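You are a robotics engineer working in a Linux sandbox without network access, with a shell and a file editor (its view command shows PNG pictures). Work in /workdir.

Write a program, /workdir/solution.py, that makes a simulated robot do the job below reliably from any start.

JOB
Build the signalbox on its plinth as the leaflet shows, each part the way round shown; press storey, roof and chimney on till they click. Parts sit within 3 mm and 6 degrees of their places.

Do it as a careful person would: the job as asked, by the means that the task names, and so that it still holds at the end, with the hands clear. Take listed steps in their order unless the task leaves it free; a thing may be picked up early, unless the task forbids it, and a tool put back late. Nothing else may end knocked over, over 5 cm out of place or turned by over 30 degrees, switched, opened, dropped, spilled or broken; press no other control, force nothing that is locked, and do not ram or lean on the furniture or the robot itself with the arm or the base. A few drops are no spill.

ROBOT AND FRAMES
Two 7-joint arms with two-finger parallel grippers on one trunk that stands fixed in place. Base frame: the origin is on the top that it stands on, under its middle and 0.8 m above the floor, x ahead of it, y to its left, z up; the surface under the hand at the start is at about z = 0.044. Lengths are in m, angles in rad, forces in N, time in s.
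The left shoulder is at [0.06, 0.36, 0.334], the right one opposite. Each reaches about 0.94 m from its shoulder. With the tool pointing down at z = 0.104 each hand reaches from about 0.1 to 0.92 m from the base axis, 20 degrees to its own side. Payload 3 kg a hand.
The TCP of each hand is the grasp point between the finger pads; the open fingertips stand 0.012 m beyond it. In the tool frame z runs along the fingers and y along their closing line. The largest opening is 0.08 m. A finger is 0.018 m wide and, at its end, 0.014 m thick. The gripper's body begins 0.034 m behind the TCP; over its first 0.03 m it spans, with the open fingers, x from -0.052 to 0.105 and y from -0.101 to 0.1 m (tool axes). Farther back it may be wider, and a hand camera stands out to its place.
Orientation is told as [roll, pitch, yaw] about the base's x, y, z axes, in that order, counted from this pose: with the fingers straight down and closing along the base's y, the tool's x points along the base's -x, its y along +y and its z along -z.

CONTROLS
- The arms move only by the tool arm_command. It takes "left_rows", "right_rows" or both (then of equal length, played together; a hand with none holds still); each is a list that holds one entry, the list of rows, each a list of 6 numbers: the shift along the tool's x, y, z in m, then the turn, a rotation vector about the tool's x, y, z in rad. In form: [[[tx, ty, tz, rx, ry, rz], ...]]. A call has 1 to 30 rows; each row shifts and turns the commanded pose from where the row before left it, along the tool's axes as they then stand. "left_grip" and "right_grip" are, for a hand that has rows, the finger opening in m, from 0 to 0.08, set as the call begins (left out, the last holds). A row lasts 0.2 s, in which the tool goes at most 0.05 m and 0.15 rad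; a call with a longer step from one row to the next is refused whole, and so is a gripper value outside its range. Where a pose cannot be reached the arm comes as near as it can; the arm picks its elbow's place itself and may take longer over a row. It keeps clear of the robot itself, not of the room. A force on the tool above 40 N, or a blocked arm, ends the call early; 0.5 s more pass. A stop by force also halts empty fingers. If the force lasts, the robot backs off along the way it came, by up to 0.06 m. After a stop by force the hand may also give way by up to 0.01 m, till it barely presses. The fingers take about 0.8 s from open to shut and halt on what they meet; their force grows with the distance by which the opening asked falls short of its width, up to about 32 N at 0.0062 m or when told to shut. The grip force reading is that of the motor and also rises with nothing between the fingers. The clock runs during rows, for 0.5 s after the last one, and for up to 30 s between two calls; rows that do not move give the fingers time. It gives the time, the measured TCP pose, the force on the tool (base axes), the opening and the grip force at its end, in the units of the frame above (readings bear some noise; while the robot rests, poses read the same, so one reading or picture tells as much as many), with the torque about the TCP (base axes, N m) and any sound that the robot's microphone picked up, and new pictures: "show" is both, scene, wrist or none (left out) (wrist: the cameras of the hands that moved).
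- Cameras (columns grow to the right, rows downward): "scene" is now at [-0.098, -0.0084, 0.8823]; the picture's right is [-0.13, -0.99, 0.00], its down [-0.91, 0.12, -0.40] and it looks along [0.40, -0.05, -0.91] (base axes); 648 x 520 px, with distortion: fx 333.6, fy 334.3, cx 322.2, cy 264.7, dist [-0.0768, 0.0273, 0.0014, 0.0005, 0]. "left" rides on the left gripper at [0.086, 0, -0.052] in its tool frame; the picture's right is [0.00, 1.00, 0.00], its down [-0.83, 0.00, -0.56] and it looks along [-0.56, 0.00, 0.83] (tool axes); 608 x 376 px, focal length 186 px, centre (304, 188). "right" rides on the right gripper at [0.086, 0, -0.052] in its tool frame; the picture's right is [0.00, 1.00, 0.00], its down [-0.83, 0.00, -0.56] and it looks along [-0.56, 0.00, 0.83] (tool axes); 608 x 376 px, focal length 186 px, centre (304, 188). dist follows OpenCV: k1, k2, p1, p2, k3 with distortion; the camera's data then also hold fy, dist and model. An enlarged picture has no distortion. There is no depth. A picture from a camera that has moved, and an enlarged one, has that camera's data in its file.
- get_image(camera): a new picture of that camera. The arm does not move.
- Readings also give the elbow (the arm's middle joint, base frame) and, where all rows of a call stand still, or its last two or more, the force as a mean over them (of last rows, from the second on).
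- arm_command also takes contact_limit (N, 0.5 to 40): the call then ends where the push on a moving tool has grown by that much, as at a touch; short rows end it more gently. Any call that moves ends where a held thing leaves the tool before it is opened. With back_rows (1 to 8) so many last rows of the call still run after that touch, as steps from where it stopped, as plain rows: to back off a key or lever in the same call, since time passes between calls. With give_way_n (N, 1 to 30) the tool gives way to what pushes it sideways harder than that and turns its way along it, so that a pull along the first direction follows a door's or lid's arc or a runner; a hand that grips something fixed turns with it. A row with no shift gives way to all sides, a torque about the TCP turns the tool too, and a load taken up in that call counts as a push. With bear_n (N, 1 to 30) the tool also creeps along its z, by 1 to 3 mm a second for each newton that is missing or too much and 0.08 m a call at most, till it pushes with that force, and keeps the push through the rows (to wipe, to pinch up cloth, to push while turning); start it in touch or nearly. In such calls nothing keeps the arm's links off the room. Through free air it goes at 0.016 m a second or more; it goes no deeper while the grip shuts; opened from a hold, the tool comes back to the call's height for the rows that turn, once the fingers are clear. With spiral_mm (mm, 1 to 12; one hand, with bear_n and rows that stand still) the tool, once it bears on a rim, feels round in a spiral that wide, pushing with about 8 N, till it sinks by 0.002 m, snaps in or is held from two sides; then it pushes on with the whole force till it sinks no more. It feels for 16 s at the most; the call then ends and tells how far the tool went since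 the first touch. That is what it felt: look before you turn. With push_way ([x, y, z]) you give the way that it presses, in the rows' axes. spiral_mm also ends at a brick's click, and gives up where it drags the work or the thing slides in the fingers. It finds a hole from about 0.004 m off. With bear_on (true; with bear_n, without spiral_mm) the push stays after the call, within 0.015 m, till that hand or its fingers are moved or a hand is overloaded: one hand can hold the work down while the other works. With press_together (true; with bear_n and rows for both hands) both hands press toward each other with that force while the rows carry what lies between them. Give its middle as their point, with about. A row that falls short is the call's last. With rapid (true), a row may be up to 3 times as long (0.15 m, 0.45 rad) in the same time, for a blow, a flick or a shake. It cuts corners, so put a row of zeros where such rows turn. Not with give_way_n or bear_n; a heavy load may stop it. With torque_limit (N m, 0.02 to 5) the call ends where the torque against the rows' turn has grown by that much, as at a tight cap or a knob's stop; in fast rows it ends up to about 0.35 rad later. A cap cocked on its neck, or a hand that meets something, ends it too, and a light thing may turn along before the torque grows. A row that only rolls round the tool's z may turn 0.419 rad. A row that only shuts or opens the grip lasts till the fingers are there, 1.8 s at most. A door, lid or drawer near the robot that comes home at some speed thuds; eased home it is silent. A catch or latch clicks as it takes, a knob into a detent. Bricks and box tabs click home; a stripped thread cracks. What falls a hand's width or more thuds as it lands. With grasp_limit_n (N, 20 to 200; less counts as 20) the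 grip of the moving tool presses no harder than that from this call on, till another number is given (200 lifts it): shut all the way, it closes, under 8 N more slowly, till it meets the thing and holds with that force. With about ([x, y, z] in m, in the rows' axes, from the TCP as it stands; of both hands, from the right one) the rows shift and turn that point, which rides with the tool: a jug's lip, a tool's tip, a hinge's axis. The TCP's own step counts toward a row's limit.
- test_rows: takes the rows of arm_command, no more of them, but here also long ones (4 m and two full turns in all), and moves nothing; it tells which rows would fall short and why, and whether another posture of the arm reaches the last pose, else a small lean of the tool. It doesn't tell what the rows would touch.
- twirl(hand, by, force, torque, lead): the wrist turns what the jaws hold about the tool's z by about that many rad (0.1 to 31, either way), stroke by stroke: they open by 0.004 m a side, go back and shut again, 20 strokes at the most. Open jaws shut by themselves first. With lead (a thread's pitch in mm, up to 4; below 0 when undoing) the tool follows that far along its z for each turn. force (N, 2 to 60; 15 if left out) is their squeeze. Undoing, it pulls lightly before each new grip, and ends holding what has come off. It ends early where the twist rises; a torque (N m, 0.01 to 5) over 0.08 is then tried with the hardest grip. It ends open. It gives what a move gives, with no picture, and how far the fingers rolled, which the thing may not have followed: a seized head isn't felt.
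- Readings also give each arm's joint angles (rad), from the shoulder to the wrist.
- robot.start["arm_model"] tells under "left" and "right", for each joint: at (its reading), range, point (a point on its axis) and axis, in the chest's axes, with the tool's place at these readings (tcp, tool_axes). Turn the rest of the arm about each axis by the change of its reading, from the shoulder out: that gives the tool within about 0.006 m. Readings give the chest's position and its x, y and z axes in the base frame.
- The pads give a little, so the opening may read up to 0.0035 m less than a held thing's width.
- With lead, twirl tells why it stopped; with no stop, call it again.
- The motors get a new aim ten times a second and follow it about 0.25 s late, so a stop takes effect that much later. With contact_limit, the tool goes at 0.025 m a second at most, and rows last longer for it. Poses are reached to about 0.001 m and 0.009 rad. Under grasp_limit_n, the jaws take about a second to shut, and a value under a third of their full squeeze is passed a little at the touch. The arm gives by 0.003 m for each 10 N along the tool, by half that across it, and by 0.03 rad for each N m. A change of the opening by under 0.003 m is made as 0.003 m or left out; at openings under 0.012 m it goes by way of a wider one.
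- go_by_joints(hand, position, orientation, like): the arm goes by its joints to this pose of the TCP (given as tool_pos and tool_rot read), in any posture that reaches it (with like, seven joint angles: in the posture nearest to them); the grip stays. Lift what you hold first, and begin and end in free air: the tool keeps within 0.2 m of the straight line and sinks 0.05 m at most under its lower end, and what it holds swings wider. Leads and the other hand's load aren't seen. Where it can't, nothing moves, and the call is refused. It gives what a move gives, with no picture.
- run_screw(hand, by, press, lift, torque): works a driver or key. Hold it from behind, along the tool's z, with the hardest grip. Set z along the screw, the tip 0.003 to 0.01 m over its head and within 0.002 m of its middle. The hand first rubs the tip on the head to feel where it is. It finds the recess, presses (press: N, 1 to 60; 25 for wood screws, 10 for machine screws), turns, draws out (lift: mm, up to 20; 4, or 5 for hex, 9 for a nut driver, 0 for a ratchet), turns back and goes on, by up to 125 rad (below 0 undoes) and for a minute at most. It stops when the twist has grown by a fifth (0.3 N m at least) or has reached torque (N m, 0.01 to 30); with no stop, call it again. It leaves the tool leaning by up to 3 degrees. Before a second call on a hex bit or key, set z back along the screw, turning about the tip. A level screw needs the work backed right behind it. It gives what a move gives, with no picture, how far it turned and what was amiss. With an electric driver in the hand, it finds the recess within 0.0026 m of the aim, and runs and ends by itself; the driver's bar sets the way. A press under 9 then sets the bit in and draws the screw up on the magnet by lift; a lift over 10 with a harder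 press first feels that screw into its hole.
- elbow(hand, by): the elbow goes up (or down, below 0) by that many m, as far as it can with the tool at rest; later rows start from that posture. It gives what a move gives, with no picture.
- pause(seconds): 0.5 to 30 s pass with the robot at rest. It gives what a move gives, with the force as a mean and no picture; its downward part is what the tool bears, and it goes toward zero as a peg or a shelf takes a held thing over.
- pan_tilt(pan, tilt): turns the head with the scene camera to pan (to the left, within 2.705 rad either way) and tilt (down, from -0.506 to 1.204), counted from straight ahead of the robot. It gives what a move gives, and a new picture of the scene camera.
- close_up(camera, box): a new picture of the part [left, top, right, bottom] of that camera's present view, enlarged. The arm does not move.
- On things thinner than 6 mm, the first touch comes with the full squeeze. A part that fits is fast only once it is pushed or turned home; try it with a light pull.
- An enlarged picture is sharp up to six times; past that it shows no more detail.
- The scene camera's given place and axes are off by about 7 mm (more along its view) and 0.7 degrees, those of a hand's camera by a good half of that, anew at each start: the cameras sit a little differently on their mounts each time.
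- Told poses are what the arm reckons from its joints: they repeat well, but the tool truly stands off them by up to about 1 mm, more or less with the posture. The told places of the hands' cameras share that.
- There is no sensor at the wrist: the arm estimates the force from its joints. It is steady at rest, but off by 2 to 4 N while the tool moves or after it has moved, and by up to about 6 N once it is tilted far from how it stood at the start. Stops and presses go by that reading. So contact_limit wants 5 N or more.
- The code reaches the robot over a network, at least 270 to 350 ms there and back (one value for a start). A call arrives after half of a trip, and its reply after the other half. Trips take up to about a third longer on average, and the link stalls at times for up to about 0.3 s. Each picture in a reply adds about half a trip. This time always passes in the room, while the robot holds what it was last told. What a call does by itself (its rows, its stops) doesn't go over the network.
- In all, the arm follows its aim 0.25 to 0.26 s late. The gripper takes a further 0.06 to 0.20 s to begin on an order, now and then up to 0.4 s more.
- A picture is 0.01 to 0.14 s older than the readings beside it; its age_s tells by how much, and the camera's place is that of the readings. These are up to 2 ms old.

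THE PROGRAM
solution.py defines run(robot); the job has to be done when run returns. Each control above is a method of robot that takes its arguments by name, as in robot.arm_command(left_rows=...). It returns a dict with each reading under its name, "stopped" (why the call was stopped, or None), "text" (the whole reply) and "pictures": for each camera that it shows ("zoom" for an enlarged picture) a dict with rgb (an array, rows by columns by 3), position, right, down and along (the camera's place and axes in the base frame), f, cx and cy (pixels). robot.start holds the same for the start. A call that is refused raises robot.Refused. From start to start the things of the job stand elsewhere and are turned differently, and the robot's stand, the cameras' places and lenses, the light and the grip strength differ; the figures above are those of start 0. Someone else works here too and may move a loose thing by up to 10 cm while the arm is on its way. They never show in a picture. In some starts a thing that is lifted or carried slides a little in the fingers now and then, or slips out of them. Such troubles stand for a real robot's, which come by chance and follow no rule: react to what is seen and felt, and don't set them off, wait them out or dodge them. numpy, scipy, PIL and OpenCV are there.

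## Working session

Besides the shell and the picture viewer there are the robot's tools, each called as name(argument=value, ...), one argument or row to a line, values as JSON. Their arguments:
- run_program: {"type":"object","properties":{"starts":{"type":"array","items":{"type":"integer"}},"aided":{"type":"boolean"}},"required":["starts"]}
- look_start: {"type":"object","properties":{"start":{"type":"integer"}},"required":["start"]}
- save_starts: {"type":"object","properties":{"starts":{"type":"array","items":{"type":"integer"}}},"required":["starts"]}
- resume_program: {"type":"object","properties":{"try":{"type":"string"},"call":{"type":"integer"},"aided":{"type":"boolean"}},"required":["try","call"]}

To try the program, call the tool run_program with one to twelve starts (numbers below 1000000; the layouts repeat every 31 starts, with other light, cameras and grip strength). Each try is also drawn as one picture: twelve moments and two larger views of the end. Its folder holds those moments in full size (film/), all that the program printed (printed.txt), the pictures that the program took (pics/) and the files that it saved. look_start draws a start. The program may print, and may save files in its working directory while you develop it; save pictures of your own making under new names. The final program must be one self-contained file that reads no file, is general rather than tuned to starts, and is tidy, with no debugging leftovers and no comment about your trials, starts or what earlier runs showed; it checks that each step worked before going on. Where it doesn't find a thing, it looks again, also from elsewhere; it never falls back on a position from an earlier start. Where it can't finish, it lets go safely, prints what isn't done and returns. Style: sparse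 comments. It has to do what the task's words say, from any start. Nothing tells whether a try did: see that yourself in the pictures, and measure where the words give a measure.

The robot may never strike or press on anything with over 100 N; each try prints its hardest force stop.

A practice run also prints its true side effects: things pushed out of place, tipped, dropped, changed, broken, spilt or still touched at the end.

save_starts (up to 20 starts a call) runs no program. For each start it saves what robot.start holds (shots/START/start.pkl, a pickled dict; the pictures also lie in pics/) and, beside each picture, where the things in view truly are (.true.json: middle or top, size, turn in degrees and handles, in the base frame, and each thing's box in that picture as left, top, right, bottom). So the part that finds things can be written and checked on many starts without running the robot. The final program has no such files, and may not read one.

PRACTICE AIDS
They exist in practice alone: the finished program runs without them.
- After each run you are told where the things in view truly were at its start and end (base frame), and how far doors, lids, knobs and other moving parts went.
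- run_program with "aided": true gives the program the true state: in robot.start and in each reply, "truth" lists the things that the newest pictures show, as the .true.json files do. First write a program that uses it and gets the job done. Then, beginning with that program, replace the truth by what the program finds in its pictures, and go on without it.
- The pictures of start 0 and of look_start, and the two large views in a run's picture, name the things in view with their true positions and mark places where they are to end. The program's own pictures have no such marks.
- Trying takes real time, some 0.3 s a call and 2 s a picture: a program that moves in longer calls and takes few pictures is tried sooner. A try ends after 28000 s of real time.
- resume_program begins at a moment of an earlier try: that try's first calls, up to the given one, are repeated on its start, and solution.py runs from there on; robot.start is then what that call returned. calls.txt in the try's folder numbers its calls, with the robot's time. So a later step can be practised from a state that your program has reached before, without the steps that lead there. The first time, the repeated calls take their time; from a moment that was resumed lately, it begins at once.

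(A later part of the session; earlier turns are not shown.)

```bash
cd /workdir; cat src/i_build.py
```

```text
# ---------------------------------------------------------------- building

class Builder(Planner):
    def pick(self, part):
        choice = self.choose_grasp(part)
        arm, part.pose = choice.arm, choice.pose
        part.misses.append((arm, part.pose @ choice.grasp))
        self.park(arm.other)
        arm.grip(choice.opening)
        self.go(arm, choice.posture)
        view = self.snap(arm, part.outline(), 0.015).behind(self.things(part))
        found = fit(part.shape, part.pose, [view], (3, 2, 1.5, 1, 0.6, 0.5), (part.pose, within(1, 0.5)))
        self.note('before grasp', found.share, found.seen, offset(part.pose, found.pose) / np.repeat([MM, DEG], 3))
        if found.share < 0.5 and found.seen > 20:
            part.misses.pop()
            raise Trouble('the %s is no longer where it was' % part.name)
        part.pose = found.pose
        self.close_on(part, choice)
        part.misses.pop()
        return arm

    def close_on(self, part, choice):
        """From the posture before the part, go in and shut the fingers on it."""
        arm, _, _, approach, opening, grasp, width = choice
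        start, goal = arm.aim, part.pose @ approach
        if arm.move(self.entry(part, goal), goal, step=0.0045, contact_limit=9) or not arm.is_at(goal, 0.003):
            arm.move(start)
            raise Trouble('the fingers met something on the way to the %s' % part.name)
        arm.grip(0)
        self.note('gripped', arm.width / MM, width / MM, arm.force)
        if not max(width - 0.0045, 0.0006) < arm.width < max(width + 0.0015, opening - PICK_PLAY + 0.0015):
            arm.grip(opening)
            arm.move(start)
            raise Trouble('the fingers did not close on the %s' % part.name)
        arm.hold = squared(inv(arm.tool) @ goal @ inv(grasp), grasp)
        arm.holds, arm.held_width, arm.span, arm.other.holds, part.setbacks = part, arm.width, width, None, []

    def lift(self, arm):
        part = arm.holds
        if separation(part.boxes()[None], self.scene(part))[0] < 0.004:
            height = self.overhead(part, part.pose)
            arm.move(raised(arm.aim, 0.012), step=0.004) or arm.move(raised(arm.aim, height - 0.012), step=0.012)

    def steady(self, view, base, part):
        """The view, shifted so that the base stands in it just where it is taken to be."""
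        found = fit(base.shape, base.pose, [view.behind(self.things(base))], (2.5, 1.5, 1, 0.6, 0.5), (base.pose, within(1.2, 0.2)))
        self.note('steady', view.arm.name, found.share, found.seen, offset(base.pose, found.pose) / np.repeat([MM, DEG], 3))
        view.drift = base.pose @ inv(found.pose) if found.share > 0.45 else np.eye(4)
        return view.behind(self.things(part))

    def post(self, arm, part, T):
        """Bring the other hand's camera to where it shows the part best when that is at T."""
        blockers = np.vstack([self.things(part), carried(T @ inv(part.pose), arm.bulk()[:len(PALM) + 6]) if arm.holds else NOTHING])
        if self.move_to_see(arm.other, part.at(T), (0.3, 0.38), (40, 52, 62, 72), blockers, [arm.eye()] + self.posts):
            self.posts.append(arm.other.eye())

    def watch(self, arm, part):
        """Pictures of the part and its base from the working hand and from the other, if that is posted."""
        base = self.named[part.base]
        points = np.vstack([part.outline(), base.outline()])
        return [self.steady(self.snap(hand, points), base, part) for hand in [arm] + [arm.other] * bool(self.posts)]

    def gauge(self, arm, views):
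        """Measure how the part sits in the hand; gives the pose at which the pictures show it."""
        part, tool = arm.holds, views[0].drift @ arm.tool
        spread = np.kron(np.eye(2), tool[:3, :3])
        firmness = spread @ within((3, 0.5, 3), (0.25, 4, 0.25)) @ spread.T
        fits = []
        for slips in (SLIPS, WIDE_SLIPS):
            guesses = tool @ slips @ arm.hold
            for T in [tool @ arm.hold] + list(guesses[np.argsort(-likeness(part.shape, guesses, views, 0.002, 200))[:3]]):
                found = fit(part.shape, T, views, (2.5, 1.5, 1, 0.6, 0.5), (T, firmness))
                fits.append((likeness(part.shape, found.pose[None], views, 0.0008, 400)[0] + 0.5 * found.share + 0.15 / len(views) ** 1.5 * (not fits), found))
            found = max(fits, key=lambda pair: pair[0])[1]
            self.note('gauge', found.share, found.seen, offset(arm.hold, inv(tool) @ found.pose) / np.repeat([MM, DEG], 3), np.array([f[0] for f in fits]))
            if found.share > 0.65:
                break
        if found.share < 0.5:
            return tool @ arm.hold
        arm.hold = inv(tool) @ found.pose
        part.pose = arm.tool @ arm.hold
        return found.pose

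    def own_view(self, arm):
        return self.snap(arm, arm.holds.outline(), 0.02).behind(self.things(arm.holds))

    def deliver(self, arm):
        """Take the part that the arm holds one step on: to its seat, to the other hand or onto the board."""
        part = arm.holds
        self.lift(arm)
        target = self.destination(arm, part, inv(arm.hold), arm.span)
        if part.stages is None and (part.setbacks or not target.kind):
            self.detour_value(part, [])
            target = self.destination(arm, part, inv(arm.hold), arm.span)
        self.note('deliver', target.kind, target.worth, target.kind and inv(self.plinth.pose) @ target.pose)
        if not target.kind or len(part.setbacks) > 3:
            return self.put_down(arm)
        part.setbacks.append((target.kind, target.pose))
        self.park(arm.other)
        self.go(arm, target.posture)
        self.posts = []
        if target.kind == 'meeting':
            return self.hand_over(arm, target.taker)
        if target.kind == 'seat':
            self.seat(arm, target.pose)
        else:
            self.stage(arm, target.pose)
            part.patience *= 0.7
        self.release(arm)
        part.pose = target.pose
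        if target.kind == 'seat':
            self.finish(arm, part)

    def tool_for(self, arm, T):
        """The tool pose that puts the held part at T."""
        goal = T @ inv(arm.hold)
        if gap(goal, arm.tool)[1] > 0.25 or hand_room(goal[None], opened(np.array([arm.span]), SEAT_PLAY), self.scene(arm.holds))[0] < -0.001:
            raise Shifted('the %s has slid in the fingers' % arm.holds.name)
        return goal

    def stage(self, arm, T):
        self.gauge(arm, [self.own_view(arm)])
        goal = self.tool_for(arm, T)
        arm.move(raised(goal, 0.004), step=0.005, contact_limit=9) or arm.move(raised(goal, -0.001), step=0.001, contact_limit=5)

    def hand_over(self, arm, taker):
        part = arm.holds
        taker.arm.grip(taker.opening)
        self.go(taker.arm, taker.posture)
        self.gauge(arm, [self.own_view(arm), self.snap(taker.arm, part.outline(), 0.02).behind(self.things(part))])
        if not side_by_side(inv(arm.hold), arm.span, taker.grasp[None], np.array([taker.width]))[0]:
            raise Shifted('the %s has slid in the fingers' % part.name)
        self.close_on(part, taker)
        arm.grip(opened(arm.span, PICK_PLAY))
        arm.move(arm.aim @ shift(z=-0.03), step=0.008) or arm.move(arm.aim @ shift(z=0.03 - STANDOFF))

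    def put_down(self, arm):
        """Lower what the hand holds onto a free place on the board till it touches, and let go."""
        part = arm.holds
        height = max(-apply(DOWN @ arm.hold, part.shape.corners)[:, 2].min(), 0.012)
        spot = shift(*self.free_spot(part))
        goals = np.array([raised(spot, height + 0.04) @ rot_z(yaw) @ DOWN for yaw in np.arange(12) * np.pi / 6])
        q, ease = arm.reach(goals, self.scene(part), True)
        room = hand_room(raised(goals, -0.04), np.full(len(goals), 0.08), self.things(part))
        best = np.argmax(np.clip(ease, 0, 0.6) * (0.001 + np.maximum(room, 0)) * arm.nearness(q))
        self.park(arm.other)
        self.go(arm, q[best])
        arm.move(raised(arm.aim, -0.03), step=0.005, contact_limit=7) or arm.move(raised(arm.aim, -0.014), step=0.002, contact_limit=5)
        self.release(arm)
        part.dropped = True

    def release(self, arm):
        part, arm.holds = arm.holds, None
        part.pose = arm.tool @ arm.hold
        arm.grip(opened(arm.span, SEAT_PLAY))
        arm.move(self.entry(part, arm.aim), step=0.008)

    def seat(self, arm, T):
        part = arm.holds
        rim = part.depth - (T[2, 3] - (self.plinth.pose @ part.set_down)[2, 3])
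        ready = raised(T, rim + 0.007)
        for attempt in range(3):
            self.post(arm, part, ready)
            for look in range(3):
                before = arm.hold
                views = self.watch(arm, part)
                hold = inv(arm.tool) @ self.gauge(arm, views)
                if gap(before, arm.hold)[1] > 5 * DEG:
                    self.post(arm, part, part.pose)
                    arm.hold = before
                    hold = inv(arm.tool) @ self.gauge(arm, views + self.watch(arm, part)[1:])
                self.tool_for(arm, T)
                if look and gap(before, arm.hold)[0] < 0.0015 and gap(before, arm.hold)[1] < 1.2 * DEG:
                    break
                self.note('lower', arm.move(ready @ inv(hold), step=0.005, contact_limit=10))
            if self.insert(arm, T @ inv(hold), rim):
                return
            arm.move(raised(arm.tool, ready[2, 3] - (arm.tool @ hold)[2, 3]), step=0.004)
        raise Trouble('the %s does not go into its place' % part.name)

    def insert(self, arm, goal, rim):
        """Lower the hand to the goal, feeling for the way in where the part lands on the rim."""
        def height():
            self.note('  at', offset(goal, arm.tool) / np.repeat([MM, DEG], 3), arm.force)
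            return arm.tool[2, 3] - goal[2, 3]

        part, clicks = arm.holds, self.clicks
        arm.move(raised(goal, rim + 0.002), step=0.003)
        stopped = arm.move(raised(goal, max(rim - 0.005, -0.001)), step=0.001, contact_limit=7)
        if part.clicks:
            arm.bear(24, -UP, 8)
            if self.clicks == clicks and height() > 0.0012:
                arm.move(raised(goal, rim + 0.002), step=0.002)
                arm.bear(26, -UP, spiral_mm=3)
            part.clicked = self.clicks > clicks
            return height() < 0.0012 or part.clicked
        if stopped and height() > rim - 0.0015:
            arm.bear(10, -UP, spiral_mm=3)
            if height() > rim - 0.002:
                return False
            goal = shift(*(arm.tool - goal)[:2, 3]) @ goal
        if height() > 0.006:
            arm.move(raised(goal, 0.003), step=0.003, contact_limit=10)
        arm.bear(7, -UP)
        return height() < max(0.0018, rim - 0.015)

    def push(self, part, T, ways, travel, force):
        """Push with the fingertips on the part till it stands at T; it begins that far short of it."""
        value = self.fitness(part, ways, T, 0, 0.0005, 0.006) / [[[1 + 0.1 * np.abs(arm.q - PARKED).sum() ** -0.5]] for arm in self.arms]
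        for side, turn, k in zip(*np.unravel_index(np.argsort(-value, axis=None)[:8], value.shape)):
            arm, goal = self.arms[side], part.copies(T)[turn] @ ways.tool[k]
            short = shift(*(0.004 * unit(travel) + travel))
            postures = value[side, turn, k] > 0 and self.way_in(arm, part, short @ part.copies(T)[turn], ways.tool[k], ways.width[k], 0)
            if postures:
                break
        else:
            raise Trouble('no hand can push on the %s' % part.name)
        self.park(arm.other)
        self.posts = []
        arm.grip(ways.width[k])
        self.go(arm, postures[0])
        start = arm.aim
        arm.move(short @ goal, step=0.005, contact_limit=9) or arm.move(goal, step=0.0015, contact_limit=8)
        self.note('  pushed', offset(goal, arm.tool) / np.repeat([MM, DEG], 3), arm.force)
        arm.bear(force, -travel, 8)
        self.note('  bore', offset(goal, arm.tool) / np.repeat([MM, DEG], 3), arm.force)
        arm.move(arm.aim @ shift(z=-0.012), start, step=0.008)
        return arm

    def press(self, part, height):
        ways = pushes([shift(*part.top) @ rot_z(yaw) @ DOWN for yaw in ([0] if part.name == 'storey' else np.arange(4) * np.pi / 4)],
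                      0.046 if part.name == 'storey' else 0)
        clicks = self.clicks
        arm = self.push(part, self.seat_of(part), ways, height * UP, 30 if part.clicks else 8)
        part.clicked |= self.clicks > clicks
        return arm

    def slide_in(self, stairs):
        ways = pushes([shift(0.005, -0.0283 + 0.00519 * k, 0.0136 + 0.0072 * k) @ rot_z(yaw * DEG) @ rot_x((54 + lean) * DEG)
                       @ shift(z=0.009 * np.sin(lean * DEG)) @ DOWN @ rot_z(roll * DEG)
                       for k in (1, 2) for yaw in (-8, 0) for lean in (6, 12) for roll in (75, 90, 105)])
        return self.push(stairs, raised(self.seat_of(stairs), 0.003), ways, -STAIRS_SLIDE * self.plinth.pose[:3, 1], 6)

    def misfit(self, arm, part):
        """How far the pictures show the part to be from its seat."""
        seat = min(part.copies(self.seat_of(part)), key=lambda twin: gap(twin, part.pose)[1])
        if not self.posts:
            self.post(arm, part, seat)
        views = self.watch(arm, part)
        higher = standing_at(np.outer(np.arange(0.002, part.depth + MM, 0.002), UP)) @ seat
        guesses = [seat, part.pose, *higher[np.argsort(-likeness(part.shape, higher, views, 0.0015, 300))[:4]]]
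        fits = [fit(part.shape, T, views, prior=(T, within(0.7, 1))) for T in guesses]
        merits = [likeness(part.shape, found.pose[None], views, 0.0008, 400)[0] + 0.5 * found.share for found in fits]
        found = fits[np.argmax(merits) if max(merits) > merits[0] + 0.02 else 0]
        part.pose, error = found.pose, offset(seat @ shift(*part.shape.centre), found.pose @ shift(*part.shape.centre))
        self.note('misfit', found.share, found.seen, error / np.repeat([MM, DEG], 3), np.array(merits))
        if found.share < 0.5 and not part.clicked:
            raise Trouble('the %s is not seen in its place' % part.name)
        return error * (1, 1, 1, 1, 1, part.turns <= 4)

    def finish(self, arm, part):
        if part.name == 'stairs':
            arm = self.slide_in(part)
            part.pose = self.seat_of(part)
        for attempt in range(3):
            error = self.misfit(arm, part)
            near = np.linalg.norm(error[:2]) < 0.0025 and error[2] < 0.0018 and np.linalg.norm(error[3:]) < 3 * DEG
            if part.clicked or near and (attempt == 2 or not part.clicks):
                part.pose, part.fitted = self.seat_of(part), True
                return
            if np.linalg.norm(error[:2]) > 0.0025 or attempt == 2:
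                break
            arm = self.press(part, max(error[2], 0) + 0.002)
        raise Trouble('the %s does not sit right' % part.name)

    def holder(self):
        return next((arm for arm in self.arms if arm.holds), None)

    def install(self, part):
        for _ in range(14):
            try:
                if self.holder():
                    self.gauge(self.holder(), [self.own_view(self.holder())])
                else:
                    self.locate(part)
                    if part.name == 'storey':
                        self.check_door(part)
                    self.pick(part)
                self.deliver(self.holder())
                if part.fitted:
                    return
            except Shifted as trouble:
                self.note('TROUBLE', trouble)
                del part.setbacks[-1:]
            except Trouble as trouble:
                self.note('TROUBLE', trouble)
        raise Trouble('the %s would not go into its place' % part.name)

    def build(self):
        for _ in range(2):
            with contextlib.suppress(Trouble):
                self.survey()
                break
        else:
            self.survey()
        for part in self.parts:
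            self.install(part)

    def withdraw(self):
        """Put down whatever is still held, and take both hands away from the work."""
        for _ in range(3):
            with contextlib.suppress(Trouble):
                if self.holder():
                    self.put_down(self.holder())
            for arm in self.arms:
                with contextlib.suppress(Trouble):
                    if not arm.holds:
                        self.park(arm)


def run(robot):
    builder = Builder(robot)
    try:
        builder.build()
    except Trouble as trouble:
        print('Stopped, since %s.' % trouble)
    finally:
        builder.withdraw()
    missing = [part.name for part in builder.parts if not part.fitted]
    print('Not in place: %s.' % ', '.join(missing) if missing else 'The signalbox is built.')
```

```bash
cd /workdir; cat src/d_motion.py src/h_plan.py
```

```text
# ---------------------------------------------------------------- motion

PARKED = np.array([0, -0.75, 0, 1.6, 0, 2.0, 0])
WAYS_OUT = unit(np.array([(0, 0, 1), (-1, 0, 1), (-1, 0, 0.2), (-0.5, 1, 1), (-0.5, -1, 1), (1, 0, 1.5), (0, 1, 0.3), (0, -1, 0.3)]))
DETOURS = standing_at(np.kron([[0.04], [0.09], [0.16], [0.24]], WAYS_OUT[:6]))


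class Trouble(Exception):
    pass


class NoWay(Trouble):
    pass


class Declined(Trouble):
    pass


class Shifted(Trouble):
    pass


class Arm:
    def __init__(self, rig, name):
        self.rig, self.name = rig, name
        start = rig.robot.start
        self.kin = Kinematics(start['arm_model'][name], np.array(start['chest position']))
        self.read(start)
        self.aim = self.tool.copy()
        self.opening = self.width
        self.holds, self.hold, self.held_width, self.span = None, None, 0.0, 0.0
        self.mount_error, self.white = np.eye(4), np.ones(3, np.float32)
        self.other = None

    def read(self, reply):
        if self.name + '_tool_pos' in reply:
            turn = Rotation.from_euler('xyz', reply[self.name + '_tool_rot']).as_rotvec()
            self.tool = pose(reply[self.name + '_tool_pos'], turn) @ DOWN
            self.q = np.array(reply[self.name + '_joint angles'])
            self.width = reply[self.name + '_width']
            self.force = np.array(reply[self.name + '_contact_force'])

    def check_hold(self):
        part = self.holds
        if part is None:
            return
        part.pose = self.tool @ self.hold
        if self.width < 0.0006:
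            self.holds, self.aim = None, self.tool.copy()
            part.dropped = True
            part.forget()
            raise Trouble('the %s slipped out of the fingers' % part.name)
        if abs(self.width - self.held_width) > 0.003:
            self.held_width, self.span, self.aim = self.width, self.width, self.tool.copy()
            raise Shifted('the %s shifted in the fingers' % part.name)

    def link_margins(self, q, scene, alone=False):
        """Room that the links have beyond a safety distance: to the scene, to the other arm and to the robot's rest."""
        kin, rival = self.kin, self.other.kin
        balls, size = kin.balls(q), kin.ball_size
        links = slice(4, kin.arm_balls)
        free = point_distance(balls[:, links], scene).min(2) - size[links] - 0.008
        shy = size + np.where(np.arange(len(size)) < kin.arm_balls, 0.03, 0.012)
        theirs = np.linalg.norm(balls[:, 2:, None] - rival.balls(PARKED if alone else self.other.q), axis=3) - shy
        own = np.linalg.norm(balls[:, 11:, None] - balls[:, None, :4], axis=3) - size[:4]
        feet = point_distance(balls[:, 11:], PEDESTAL_AXES) - 0.092
        return np.c_[free.min(1), (theirs.min(2) - shy[2:]).min(1), (np.minimum(own.min(2) - 0.018, feet.min(2)) - size[11:]).min(1)]

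    def surroundings(self, scene):
        return np.vstack([scene, carried(self.other.tool, self.other.load())])

    def load(self):
        return NOTHING if self.holds is None else carried(self.hold, self.holds.body)

    def outline(self):
        return np.vstack([hand_boxes(self.width), self.load()])

    def eye(self):
        return self.tool @ CAMERA @ self.mount_error

    def bulk(self):
        """Boxes for the hand and the links as they stand."""
        balls, size = self.kin.balls(self.q)[0, :self.kin.arm_balls], self.kin.ball_size[:self.kin.arm_balls]
        links = np.c_[balls, np.tile(np.eye(3).ravel(), (len(balls), 1)), np.outer(size, [0.8] * 3)]
        return np.vstack([carried(self.tool, hand_boxes(self.width)), links])

    def margins(self, q, scene):
        q, scene = np.atleast_2d(q), self.surroundings(scene)
        return np.c_[separation(carried(self.kin.forward(q), self.outline()), scene), self.link_margins(q, scene)]

    def ease(self, q, scene, alone):
        """How good each posture is, up to 1; below 0 it won't do."""
        value = np.minimum(self.link_margins(q, self.surroundings(scene), alone).min(1) / 0.03, (self.kin.slack(q) - 0.08) / 0.25)
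        return np.minimum(value, 1) / (1 + 0.15 * q[:, 2] ** 2 + 0.04 * q[:, 4] ** 4)

    def nearness(self, q):
        return 1 / (1 + 0.2 * np.abs(q - self.q) @ (1, 1, 1, 1, 1, 1, 0.4))

    @contextlib.contextmanager
    def imagined(self, q):
        """Plan as if the arm stood in that posture."""
        real = self.q, self.tool
        self.q, self.tool = q, self.kin.forward(q)[0]
        try:
            yield
        finally:
            self.q, self.tool = real

    def reach(self, goals, scene, alone=False):
        """The best posture for each tool pose, and its ease."""
        best, ease = np.zeros((len(goals), 7)), np.full(len(goals), -1.0)
        which, q = self.kin.postures(np.asarray(goals)) if len(goals) else ([], [])
        if len(q):
            value = self.ease(q, scene, alone)
            order = np.argsort(value * self.nearness(q) ** (not alone))
            best[which[order]], ease[which[order]] = q[order], value[order]
        return best, ease

    def reach_around(self, goal, ends, scene):
        """Postures at the ends, from which straight moves pass through the goal; None if there are none."""
        q = self.kin.postures(goal[None], 90)[1]
        if not len(q):
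            return None
        value, found = self.ease(q, scene, True), []
        for end in ends:
            there, arrives = self.kin.follow(np.repeat(end[None], len(q), axis=0), q, 8)
            value = np.minimum(value, np.where(arrives, self.ease(there, scene, True) + 0.05, -1))
            found.append(there)
        best = np.argmax(np.minimum(value, 0.6) * self.nearness(q))
        return [there[best] for there in found] if value[best] > 0 else None

    def mileage(self, path):
        steps = np.vstack([np.linspace(a, b, 6) for a, b in zip(path, path[1:])])
        return np.linalg.norm(np.diff(self.kin.forward(steps)[:, :3, 3], axis=0), axis=1).sum() + 0.015 * len(path)

    def route(self, start, goal, scene):
        """Joint waypoints to goal: straight if that is free, else by way of places near the ends, else by a random search."""
        ends = np.array([start, goal])
        tight = self.margins(ends, scene) - 0.001

        def free(a, b):
            steps = np.linspace(a, b, 2 + int(np.abs(b - a).max() / 0.025))
            away = np.linalg.norm(steps[:, None] - ends, axis=2)[..., None]
            need = np.minimum((tight + np.where(tight > 0, 0.01, 0.1) * away).min(1), (0.015, 0.007, 0, 0))
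            return all((self.margins(steps[k::4], scene) > need[k::4]).all() for k in (3, 1, 0, 2) if k < len(steps))

        if free(start, goal):
            return [start, goal]
        trees = []
        for end in ends:
            vias = self.kin.follow(DETOURS @ self.kin.forward(end), end, 8)[0]
            trees.append([[end]] + [[end, via] for via in vias if free(end, via)])
        for mine, theirs in sorted(itertools.product(*trees), key=lambda pair: self.mileage(pair[0] + pair[1][::-1]))[:250]:
            if free(mine[-1], theirs[-1]):
                return mine + theirs[::-1]
        paths = [path for path in (self.explore(trees, free) for _ in range(3)) if path]
        if not paths:
            raise NoWay('no free way for the %s arm' % self.name)
        return min((self.shorten(path, free) for path in paths), key=self.mileage)

    def shorten(self, path, free):
        for _ in range(3):
            path = [q for a, b in zip(path, path[1:]) for q in (a, (a + b) / 2)] + path[-1:]
            kept = [0]
            while kept[-1] < len(path) - 1:
                i = kept[-1]
                kept.append(next(j for j in range(len(path) - 1, i, -1) if j == i + 1 or free(path[i], path[j])))
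            path = [path[i] for i in kept][::-1]
        return path[::-1]

    def explore(self, trees, free):
        """Grow a random tree of paths from each end till the two meet."""
        def grow(tree, aim, strides):
            path = tree[np.linalg.norm(np.array([path[-1] for path in tree]) - aim, axis=1).argmin()]
            for _ in range(strides):
                left = np.linalg.norm(aim - path[-1])
                new = aim if left < 0.4 else path[-1] + (aim - path[-1]) * 0.4 / left
                if not free(path[-1], new):
                    break
                path = path + [new]
                tree.append(path)
                if left < 0.4:
                    break
            return path

        random, trees = self.rig.random, [list(tree) for tree in trees]
        ends = np.array([tree[0][0] for tree in trees])
        low = np.maximum(ends.min(0) - 0.8, self.kin.low + 0.1)
        high = np.minimum(ends.max(0) + 0.8, self.kin.high - 0.1)
        for k in range(800):
            near = np.clip(random.normal(ends[0] + random.random() * (ends[1] - ends[0]), 0.35), low, high)
            mine = grow(trees[k % 2], near if k % 4 < 2 or k < 40 else random.uniform(low, high), 3)
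            theirs = grow(trees[1 - k % 2], mine[-1], 20)
            if np.array_equal(mine[-1], theirs[-1]):
                return (mine + theirs[-2::-1])[::-1 if k % 2 else 1]
        return None

    def way_out(self, q, scene):
        """The posture to which a straight move takes the hand from close among things into the open."""
        tool, lengths = self.kin.forward(q)[0], np.arange(29) * 0.005
        ways = np.vstack([WAYS_OUT, -tool[:3, 2], unit(UP - tool[:3, 2])])
        tracks = standing_at((ways[:, None] * lengths[:, None]).reshape(-1, 3)) @ tool
        room = separation(carried(tracks, self.outline()), self.surroundings(scene), 0.012).reshape(len(ways), -1)
        gain = (room + 3 * np.minimum.accumulate(room, axis=1) - 4 * room[0, 0] - 0.03 * lengths).ravel()
        if gain.max() < 0.003:
            return q
        there, arrives = self.kin.follow(tracks, q, 8)
        links = self.link_margins(np.vstack([q, there]), self.surroundings(scene))
        gain *= arrives & (links[1:] > np.minimum(links[0], 0.005) - 0.002).all(1)
        return there[gain.argmax()] if gain.max() > 0 else q

    def travel(self, goal, scene):
        """Go to a posture: by the joints through the open, slowly and straight where things are close."""
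        end = self.way_out(goal, scene)
        for _ in range(3):
            start = self.way_out(self.q, scene)
            path = self.route(start, end, scene)
            if start is not self.q:
                self.creep(self.kin.forward(start)[0])
            if all(self.swing(a, b) for a, b in zip(path, path[1:])) or self.is_at(self.kin.forward(end)[0], 0.004):
                break
        else:
            raise NoWay('the %s arm strays from its way' % self.name)
        if end is not goal:
            self.creep(self.kin.forward(goal)[0])

    def creep(self, goal):
        stopped = self.move(goal, step=0.005, contact_limit=12)
        if stopped or not self.is_at(goal, 0.008):
            raise Trouble('the %s hand met something' % self.name)

    def swing(self, a, b):
        """Go along a straight line of the joints, in short stretches where the robot might choose another way.
        Tells whether the arm has kept to the line."""
        tools, length = self.kin.forward(np.linspace(a, b, 11)), np.abs(b - a).max()
        track = tools[:, :3, 3]
        bulge = np.linalg.norm(track - np.linspace(track[0], track[-1], 11), axis=1).max()
        sag = min(track[0, 2], track[-1, 2]) - track[:, 2].min()
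        awkward = b[1] < -0.8 or self.kin.slack(b) < 0.15 or self.link_margins(b, ROBOT_BOXES)[0, 1:].min() < 0.012
        if bulge > 0.12 or sag > 0.03 or awkward and length > 0.4 or not self.go_by_joints(tools[-1], b):
            if length > 0.3:
                return self.swing(a, (a + b) / 2) and self.swing((a + b) / 2, b)
            if self.move(*tools[2::2], step=0.03) or not self.is_at(tools[-1], 0.01):
                raise NoWay('the %s arm did not get through' % self.name)
        return np.abs(self.kin.balls(self.q) - self.kin.balls(b))[0, 2:].max() < 0.05

    def go_by_joints(self, goal, q):
        angles = Rotation.from_matrix((goal @ DOWN)[:3, :3]).as_euler('xyz')
        try:
            stopped = self.rig.call('go_by_joints', hand=self.name, position=goal[:3, 3].tolist(),
                                    orientation=angles.tolist(), like=q.tolist())['stopped']
        except Declined:
            return False
        self.aim = self.tool.copy() if stopped else goal
        if stopped:
            raise Trouble(stopped)
        return True

    def is_at(self, goal, tolerance):
        distance, angle = gap(goal, self.tool)
        return distance < tolerance and angle < 10 * tolerance

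    def rows(self, goals, step):
        rows, at = [], self.aim
        for goal in goals:
            distance, angle = gap(at, goal)
            n = max(1, int(np.ceil(max(distance / step, angle / min(0.12, 8 * step)) - 1e-6)))
            track = [blend(at, goal, k / n) for k in range(n + 1)]
            rows += [np.r_[D[:3, 3], turn_of(D)].tolist() for D in (inv(a) @ b for a, b in zip(track, track[1:]))]
            at = goal
        return rows

    def move(self, *goals, step=0.02, grip=None, **options):
        """Move in straight lines through the tool poses; tells why it stopped, if it did."""
        rows = self.rows(goals, step)
        if grip is not None:
            self.opening = options[self.name + '_grip'] = float(np.clip(grip, 0, 0.08))
        for k in range(0, len(rows), 30):
            reply = self.rig.call('arm_command', **{self.name + '_rows': [rows[k:k + 30]]}, **options)
            if reply['stopped']:
                self.aim = self.tool.copy()
                return reply['stopped']
        self.aim = goals[-1].copy() if self.is_at(goals[-1], 0.006) else self.tool.copy()
        return None

    def bear(self, force, way, rows=6, **options):
        """Push along the way with that force."""
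        self.move(*[self.aim] * rows, bear_n=force, push_way=(unit(way) @ self.aim[:3, :3]).tolist(), **options)
        self.aim = self.tool.copy()

    def grip(self, opening, **options):
        return self.move(self.aim, grip=opening, **options)


class Rig:
    def __init__(self, robot):
        self.robot = robot
        self.random = np.random.default_rng(0)
        self.left, self.right = Arm(self, 'left'), Arm(self, 'right')
        self.left.other, self.right.other = self.right, self.left
        self.arms, self.clicks = [self.left, self.right], 0

    def call(self, control, **arguments):
        try:
            reply = getattr(self.robot, control)(**arguments)
        except self.robot.Refused as refusal:
            raise Declined(str(refusal)) from None
        self.clicks += any(line.startswith('heard') and ('snap' in line or 'click' in line) for line in reply['text'].splitlines())
        for arm in self.arms:
            arm.read(reply)
        for arm in self.arms:
            arm.check_hold()
        return reply


# ---------------------------------------------------------------- choosing grasps and places

STANDOFF = 0.11
MEETINGS = np.array([shift(x, 0, z) @ rot_z(yaw) @ rot_x(tip) @ rot_y(roll) for x, z in ((0.25, 0.12), (0.26, 0.2), (0.28, 0.3))
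                     for yaw in (-0.5, 0, 0.5) for tip in (-0.4, 0, 0.4) for roll in np.arange(12) * np.pi / 6])

Pick = collections.namedtuple('Pick', 'arm pose posture approach opening grasp width')
Target = collections.namedtuple('Target', 'kind worth pose posture taker', defaults=[None])


class Planner(Bench):
    def fitness(self, part, grasps, T, play, need, enough, arms=None):
        """How well the arms can take the part at T by each grasp, indexed by arm, copy of the pose and grasp."""
        tools = (part.copies(T)[:, None] @ grasps.tool).reshape(-1, 4, 4)
        openings, merit = np.tile(opened(grasps.width, play), part.turns), np.tile(grasps.merit, part.turns)
        family = (grasps.family + 1000 * np.arange(part.turns)[:, None]).ravel()
        lean = np.arccos(np.clip(-tools[:, 2, 2], -1, 1))
        value = (lean < 100 * DEG) * (merit > 0) / (1 + (lean / 1.1) ** 2)
        for boxes, scale in ((self.ground(), 2.5), (self.things(part), 1)):
            k = np.flatnonzero(value)
            value[k] *= np.clip((scale * hand_room(tools[k], openings[k], boxes) - need) / (enough - need), 0, 1) ** 0.7
        order = np.argsort(value * merit)
        leaders = {family[k]: k for k in order[value[order] > 0]}
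        table = np.zeros((2, family.max() + 1))
        for row, arm in zip(table, self.arms):
            if arm in (arms or self.arms):
                row[list(leaders)] = arm.reach(tools[list(leaders.values())], self.scene(part), True)[1]
        return (np.clip(table[:, family], 0, 0.6) / 0.6 * value).reshape(2, part.turns, -1)

    def seat_of(self, part):
        return self.plinth.pose @ part.seat

    def seatings(self, part, grasps, arms=None):
        """Poses at which the part may be let go over its seat, each with the fitness of the grasps there."""
        heights = (0, 0.006, 0.009, 0.012, 0.015) if part.depth > 0.03 else (0,)
        poses = [raised(self.plinth.pose @ part.set_down, height) for height in heights]
        return [(T, self.fitness(part, grasps, T, SEAT_PLAY, 0.0006, 0.003, arms) * (0.5 - 10 * height if height else 1))
                for T, height in zip(poses, heights)]

    def free_spot(self, part):
        """The place on the board with most room around it that both arms reach."""
        points = apply(self.plinth.pose, lattice((-0.12, 0.25), (-0.16, -0.09), 0.01) + (0, 0, -0.01))
        room = point_distance(points + (0, 0, 0.02), self.things(part)).min(1)
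        return points[np.argmax(np.minimum(room, part.shape.radius + 0.07) - 0.05 * np.abs(points[:, 1]))]

    def stages(self, part):
        """Poses in which the part may be put on the board to be gripped anew, each with the fitness of the grasps there."""
        lying = max(UPRIGHT + TOPPLED, key=lambda rest: rest[2, :3] @ part.pose[2, :3])
        rests = [rest for rest in UPRIGHT + TOPPLED if (rest is lying or rest is UPRIGHT[0]) and is_steady(part.shape, rest)]
        spot, things = shift(*self.free_spot(part)), self.things(part)
        poses = [spot @ rot_z(yaw) @ resting(part.shape, rest) for rest in rests
                 for yaw in np.arange(0, 2 * np.pi / (part.turns if rest is UPRIGHT[0] else 1), np.pi / 4)]
        return [(T, self.fitness(part, part.grasps, T, PICK_PLAY, 0.002, 0.007).max(1))
                for T in poses if separation(carried(T[None], part.body), things)[0] > 0.008]

    def entry(self, part, tool):
        """The pose from which the hand goes straight in to the tool pose."""
        backs = np.array([tool @ shift(z=-back) for back in np.arange(0.025, 0.1, 0.005)])
        return backs[np.argmax(np.minimum(separation(carried(backs, hand_boxes(0)), part.boxes()), 0.012))]

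    def overhead(self, part, T):
        """How far the part has to rise from T to be clear of what is around it."""
        lifts = np.arange(0.02, 0.12, 0.005)
        room = separation(carried(standing_at(np.outer(lifts, UP)) @ T, part.body), self.scene(part))
        return lifts[np.argmax(np.minimum(room, 0.018) - 0.14 * lifts)]

    def way_in(self, arm, part, T, grasp, opening, lift):
        """Postures before and above the part at T, if the hand can go straight from one by the grasp to the other."""
        tool, scene = T @ grasp, self.scene(part)
        ends = [self.entry(part.at(T), tool), raised(tool, lift)]
        passed = np.array([blend(tool, end, s) for end in ends for s in (0.15, 0.3, 0.6, 1)])
        room = hand_room(passed, np.full(len(passed), opening), scene)
        return arm.reach_around(tool, ends, scene) if room.min() > 0.0005 and room[3] > 0.003 else None

    def set_down(self, arm, part, grasp, width, stages):
        """The best target among its seat and the stages for a part that is held by the grasp."""
        grasps, side = Grasps(grasp[None], np.array([width]), np.ones(1), np.zeros(1, int)), self.arms.index(arm)
        options = [('seat', T, value) for T, value in self.seatings(part, grasps, [arm])]
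        options += [('stage', T, part.patience * worth * self.fitness(part, grasps, T, SEAT_PLAY, 0.001, 0.007, [arm])) for T, worth in stages]
        ranked = [(value[side, k, 0] * part.trust(kind, twin) / (1 + 0.1 * gap(twin, part.pose)[1]), kind, twin)
                  for kind, T, value in options for k, twin in enumerate(part.copies(T))]
        best = Target(None, 0, None, None)
        for value, kind, T in sorted(ranked, key=lambda option: -option[0])[:12]:
            postures = value > 1.5 * best.worth and self.way_in(arm, part, T, grasp, opened(width, SEAT_PLAY), self.overhead(part, T))
            if postures and value * arm.nearness(postures[1]) > best.worth:
                best = Target(kind, value * arm.nearness(postures[1]), T, postures[1])
        return best

    def meeting(self, arm, part, grasp, width):
        """The best target in the air at which the other hand takes the part over, by a grasp that suits its seat."""
        other, grasps = arm.other, part.grasps
        value = part.seat_value[self.arms.index(other)] * grasps.merit
        value[value > 0] *= side_by_side(grasp, width, grasps.tool[value > 0], grasps.width[value > 0])
        for k in distinct(part.shape, grasps.tool, value, 4, 0.015):
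            found = (value[k] > 0 and self.set_down(other, part, grasps.tool[k], grasps.width[k], []).kind
                     and self.meet(arm, part, grasp, grasps.tool[k]))
            if found:
                T, mine, theirs = found
                taker = Pick(other, T, theirs, grasps.tool[k], opened(grasps.width[k], PICK_PLAY), grasps.tool[k], grasps.width[k])
                return Target('meeting', 0.4 * value[k] * arm.nearness(mine) * part.trust('meeting', T), T, mine, taker)
        return Target(None, 0, None, None)

    def meet(self, arm, part, grasp, taken):
        """A pose of the part in the air, the holder's posture there and the taker's just short of it."""
        across = (taken - grasp)[:3, 2] * (1 if arm is self.left else -1)
        turn = Rotation.align_vectors([(0, 1, 0)], [unit(across)])[0].as_rotvec()
        poses, scene = MEETINGS @ pose(turn=turn) @ shift(*-part.shape.centre), self.scene(part)
        for tool in (grasp, taken, grasp @ shift(z=-STANDOFF), taken @ shift(z=-STANDOFF)):
            poses = poses[((poses @ tool)[:, 2, 2] < 0.3) & (separation(carried(poses @ tool, hand_boxes(0.08)), scene) > 0.025)]
        (mine, ease), (_, their_ease) = arm.reach(poses @ grasp, scene, True), arm.other.reach(poses @ taken, scene, True)
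        merit = np.clip(np.minimum(ease, their_ease), 0, 0.6) * arm.nearness(mine) / (0.2 + poses[:, 2, 3])
        merit *= [part.trust('meeting', T) for T in poses]
        for k in np.argsort(-merit)[:min(8, np.count_nonzero(merit))]:
            theirs = arm.other.reach_around(poses[k] @ taken, [poses[k] @ taken @ shift(z=-STANDOFF)], scene)
            with arm.imagined(mine[k]):
                if theirs and arm.other.link_margins(theirs[0], scene).min() > 0:
                    return poses[k], mine[k], theirs[0]
        return None

    def destination(self, arm, part, grasp, width):
        """Where a part that is held by the grasp had best go next."""
        best = self.set_down(arm, part, grasp, width, part.stages or [])
        if part.stages is not None and best.worth < 0.25 * part.best:
            best = max(best, self.meeting(arm, part, grasp, width), key=lambda target: target.worth)
        return best

    def appraise(self, part):
        part.grasps, part.stages = grasps_of(part), None
        part.seat_value = np.max([value.max(1) for _, value in self.seatings(part, part.grasps)], axis=0)
        part.best = (part.seat_value * part.grasps.merit).max()

    def detour_value(self, part, ways):
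        """The worth of each grasp for passing the part to the other hand, or for putting it down once or twice first."""
        grasps, stages, value = part.grasps, self.stages(part), np.zeros_like(part.seat_value)
        had = sum([fitness.max(1) for _, fitness in ways] + [fitness for _, fitness in stages], value) > 0
        for side, worth in enumerate(part.seat_value[::-1] * grasps.merit):
            for k in distinct(part.shape, grasps.tool, worth, 16, 0.015):
                gains = had[side] & (value[side] < 0.3 * worth[k])
                both = side_by_side(grasps.tool[k], grasps.width[k], grasps.tool[gains], grasps.width[gains])
                value[side, gains] = np.maximum(value[side, gains], 0.4 * worth[k] * both)
        for _ in range(2):
            onward = np.maximum(part.seat_value, value) * grasps.merit
            part.stages = [(T, (fitness * onward).max()) for T, fitness in stages]
            value = np.max([value] + [part.patience * worth * fitness for (_, worth), (_, fitness) in zip(part.stages, stages)], axis=0)
        return np.maximum(part.seat_value, value)

    def choose_grasp(self, part):
        """A way to pick the part up: for its seat if that can be, else to grip it anew, at need with the hand askew."""
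        def with_fitness(way, factor=1.0):
            return way, factor * self.fitness(part, way, part.pose, PICK_PLAY, 0.0015, 0.006) * way.merit

        self.appraise(part)
        ways = [with_fitness(part.grasps)]
        choice = (self.best_way(part, ways, part.seat_value, 0.15 * part.best)
                  or self.best_way(part, ways, self.detour_value(part, ways), 0.012 * part.best))
        if choice is None:
            ways += [with_fitness(skewed(part, part.grasps, skew), 0.5) for skew in SKEWS]
            choice = self.best_way(part, ways, self.detour_value(part, ways), 0)
        if choice is None:
            raise Trouble('the %s lies where no hand can take it' % part.name)
        return choice

    def best_way(self, part, ways, onward, least):
        grasps, value = part.grasps, np.array([fitness for _, fitness in ways]) * onward[:, None]
        for arm, tool in part.misses:
            tools = part.copies(part.pose)[:, None] @ grasps.tool
            alike = (tools[..., :3, :3] * tool[:3, :3]).sum((2, 3)) > 2.6
            value[:, self.arms.index(arm)] *= np.where(alike, 0.3, 0.7)
        choice, most = None, 0
        for _ in range(40):
            best = way, side, turn, k = np.unravel_index(value.argmax(), value.shape)
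            if value[best] <= max(least, 1.8 * most):
                break
            arm, T, approach = self.arms[side], part.copies(part.pose)[turn], ways[way][0]
            opening = opened(approach.width[k], PICK_PLAY)
            postures = self.way_in(arm, part, T, approach.tool[k], opening, self.overhead(part, T))
            if postures:
                with arm.imagined(postures[1]):
                    target = self.destination(arm, part.at(T), grasps.tool[k], grasps.width[k])
                    worth = value[best] / onward[side, k] * target.worth
                if worth > most:
                    choice, most = Pick(arm, T, postures[0], approach.tool[k], opening, grasps.tool[k], grasps.width[k]), worth
                    self.note('grasp', arm.name, value[best], 'way', way, 'merit', grasps.merit[k], 'onward', onward[side, k], target.kind, grasps.tool[k] @ DOWN)
            value[way, side, turn, grasps.family == grasps.family[k]] *= 0.7
            value[best] = 0
        return choice
```

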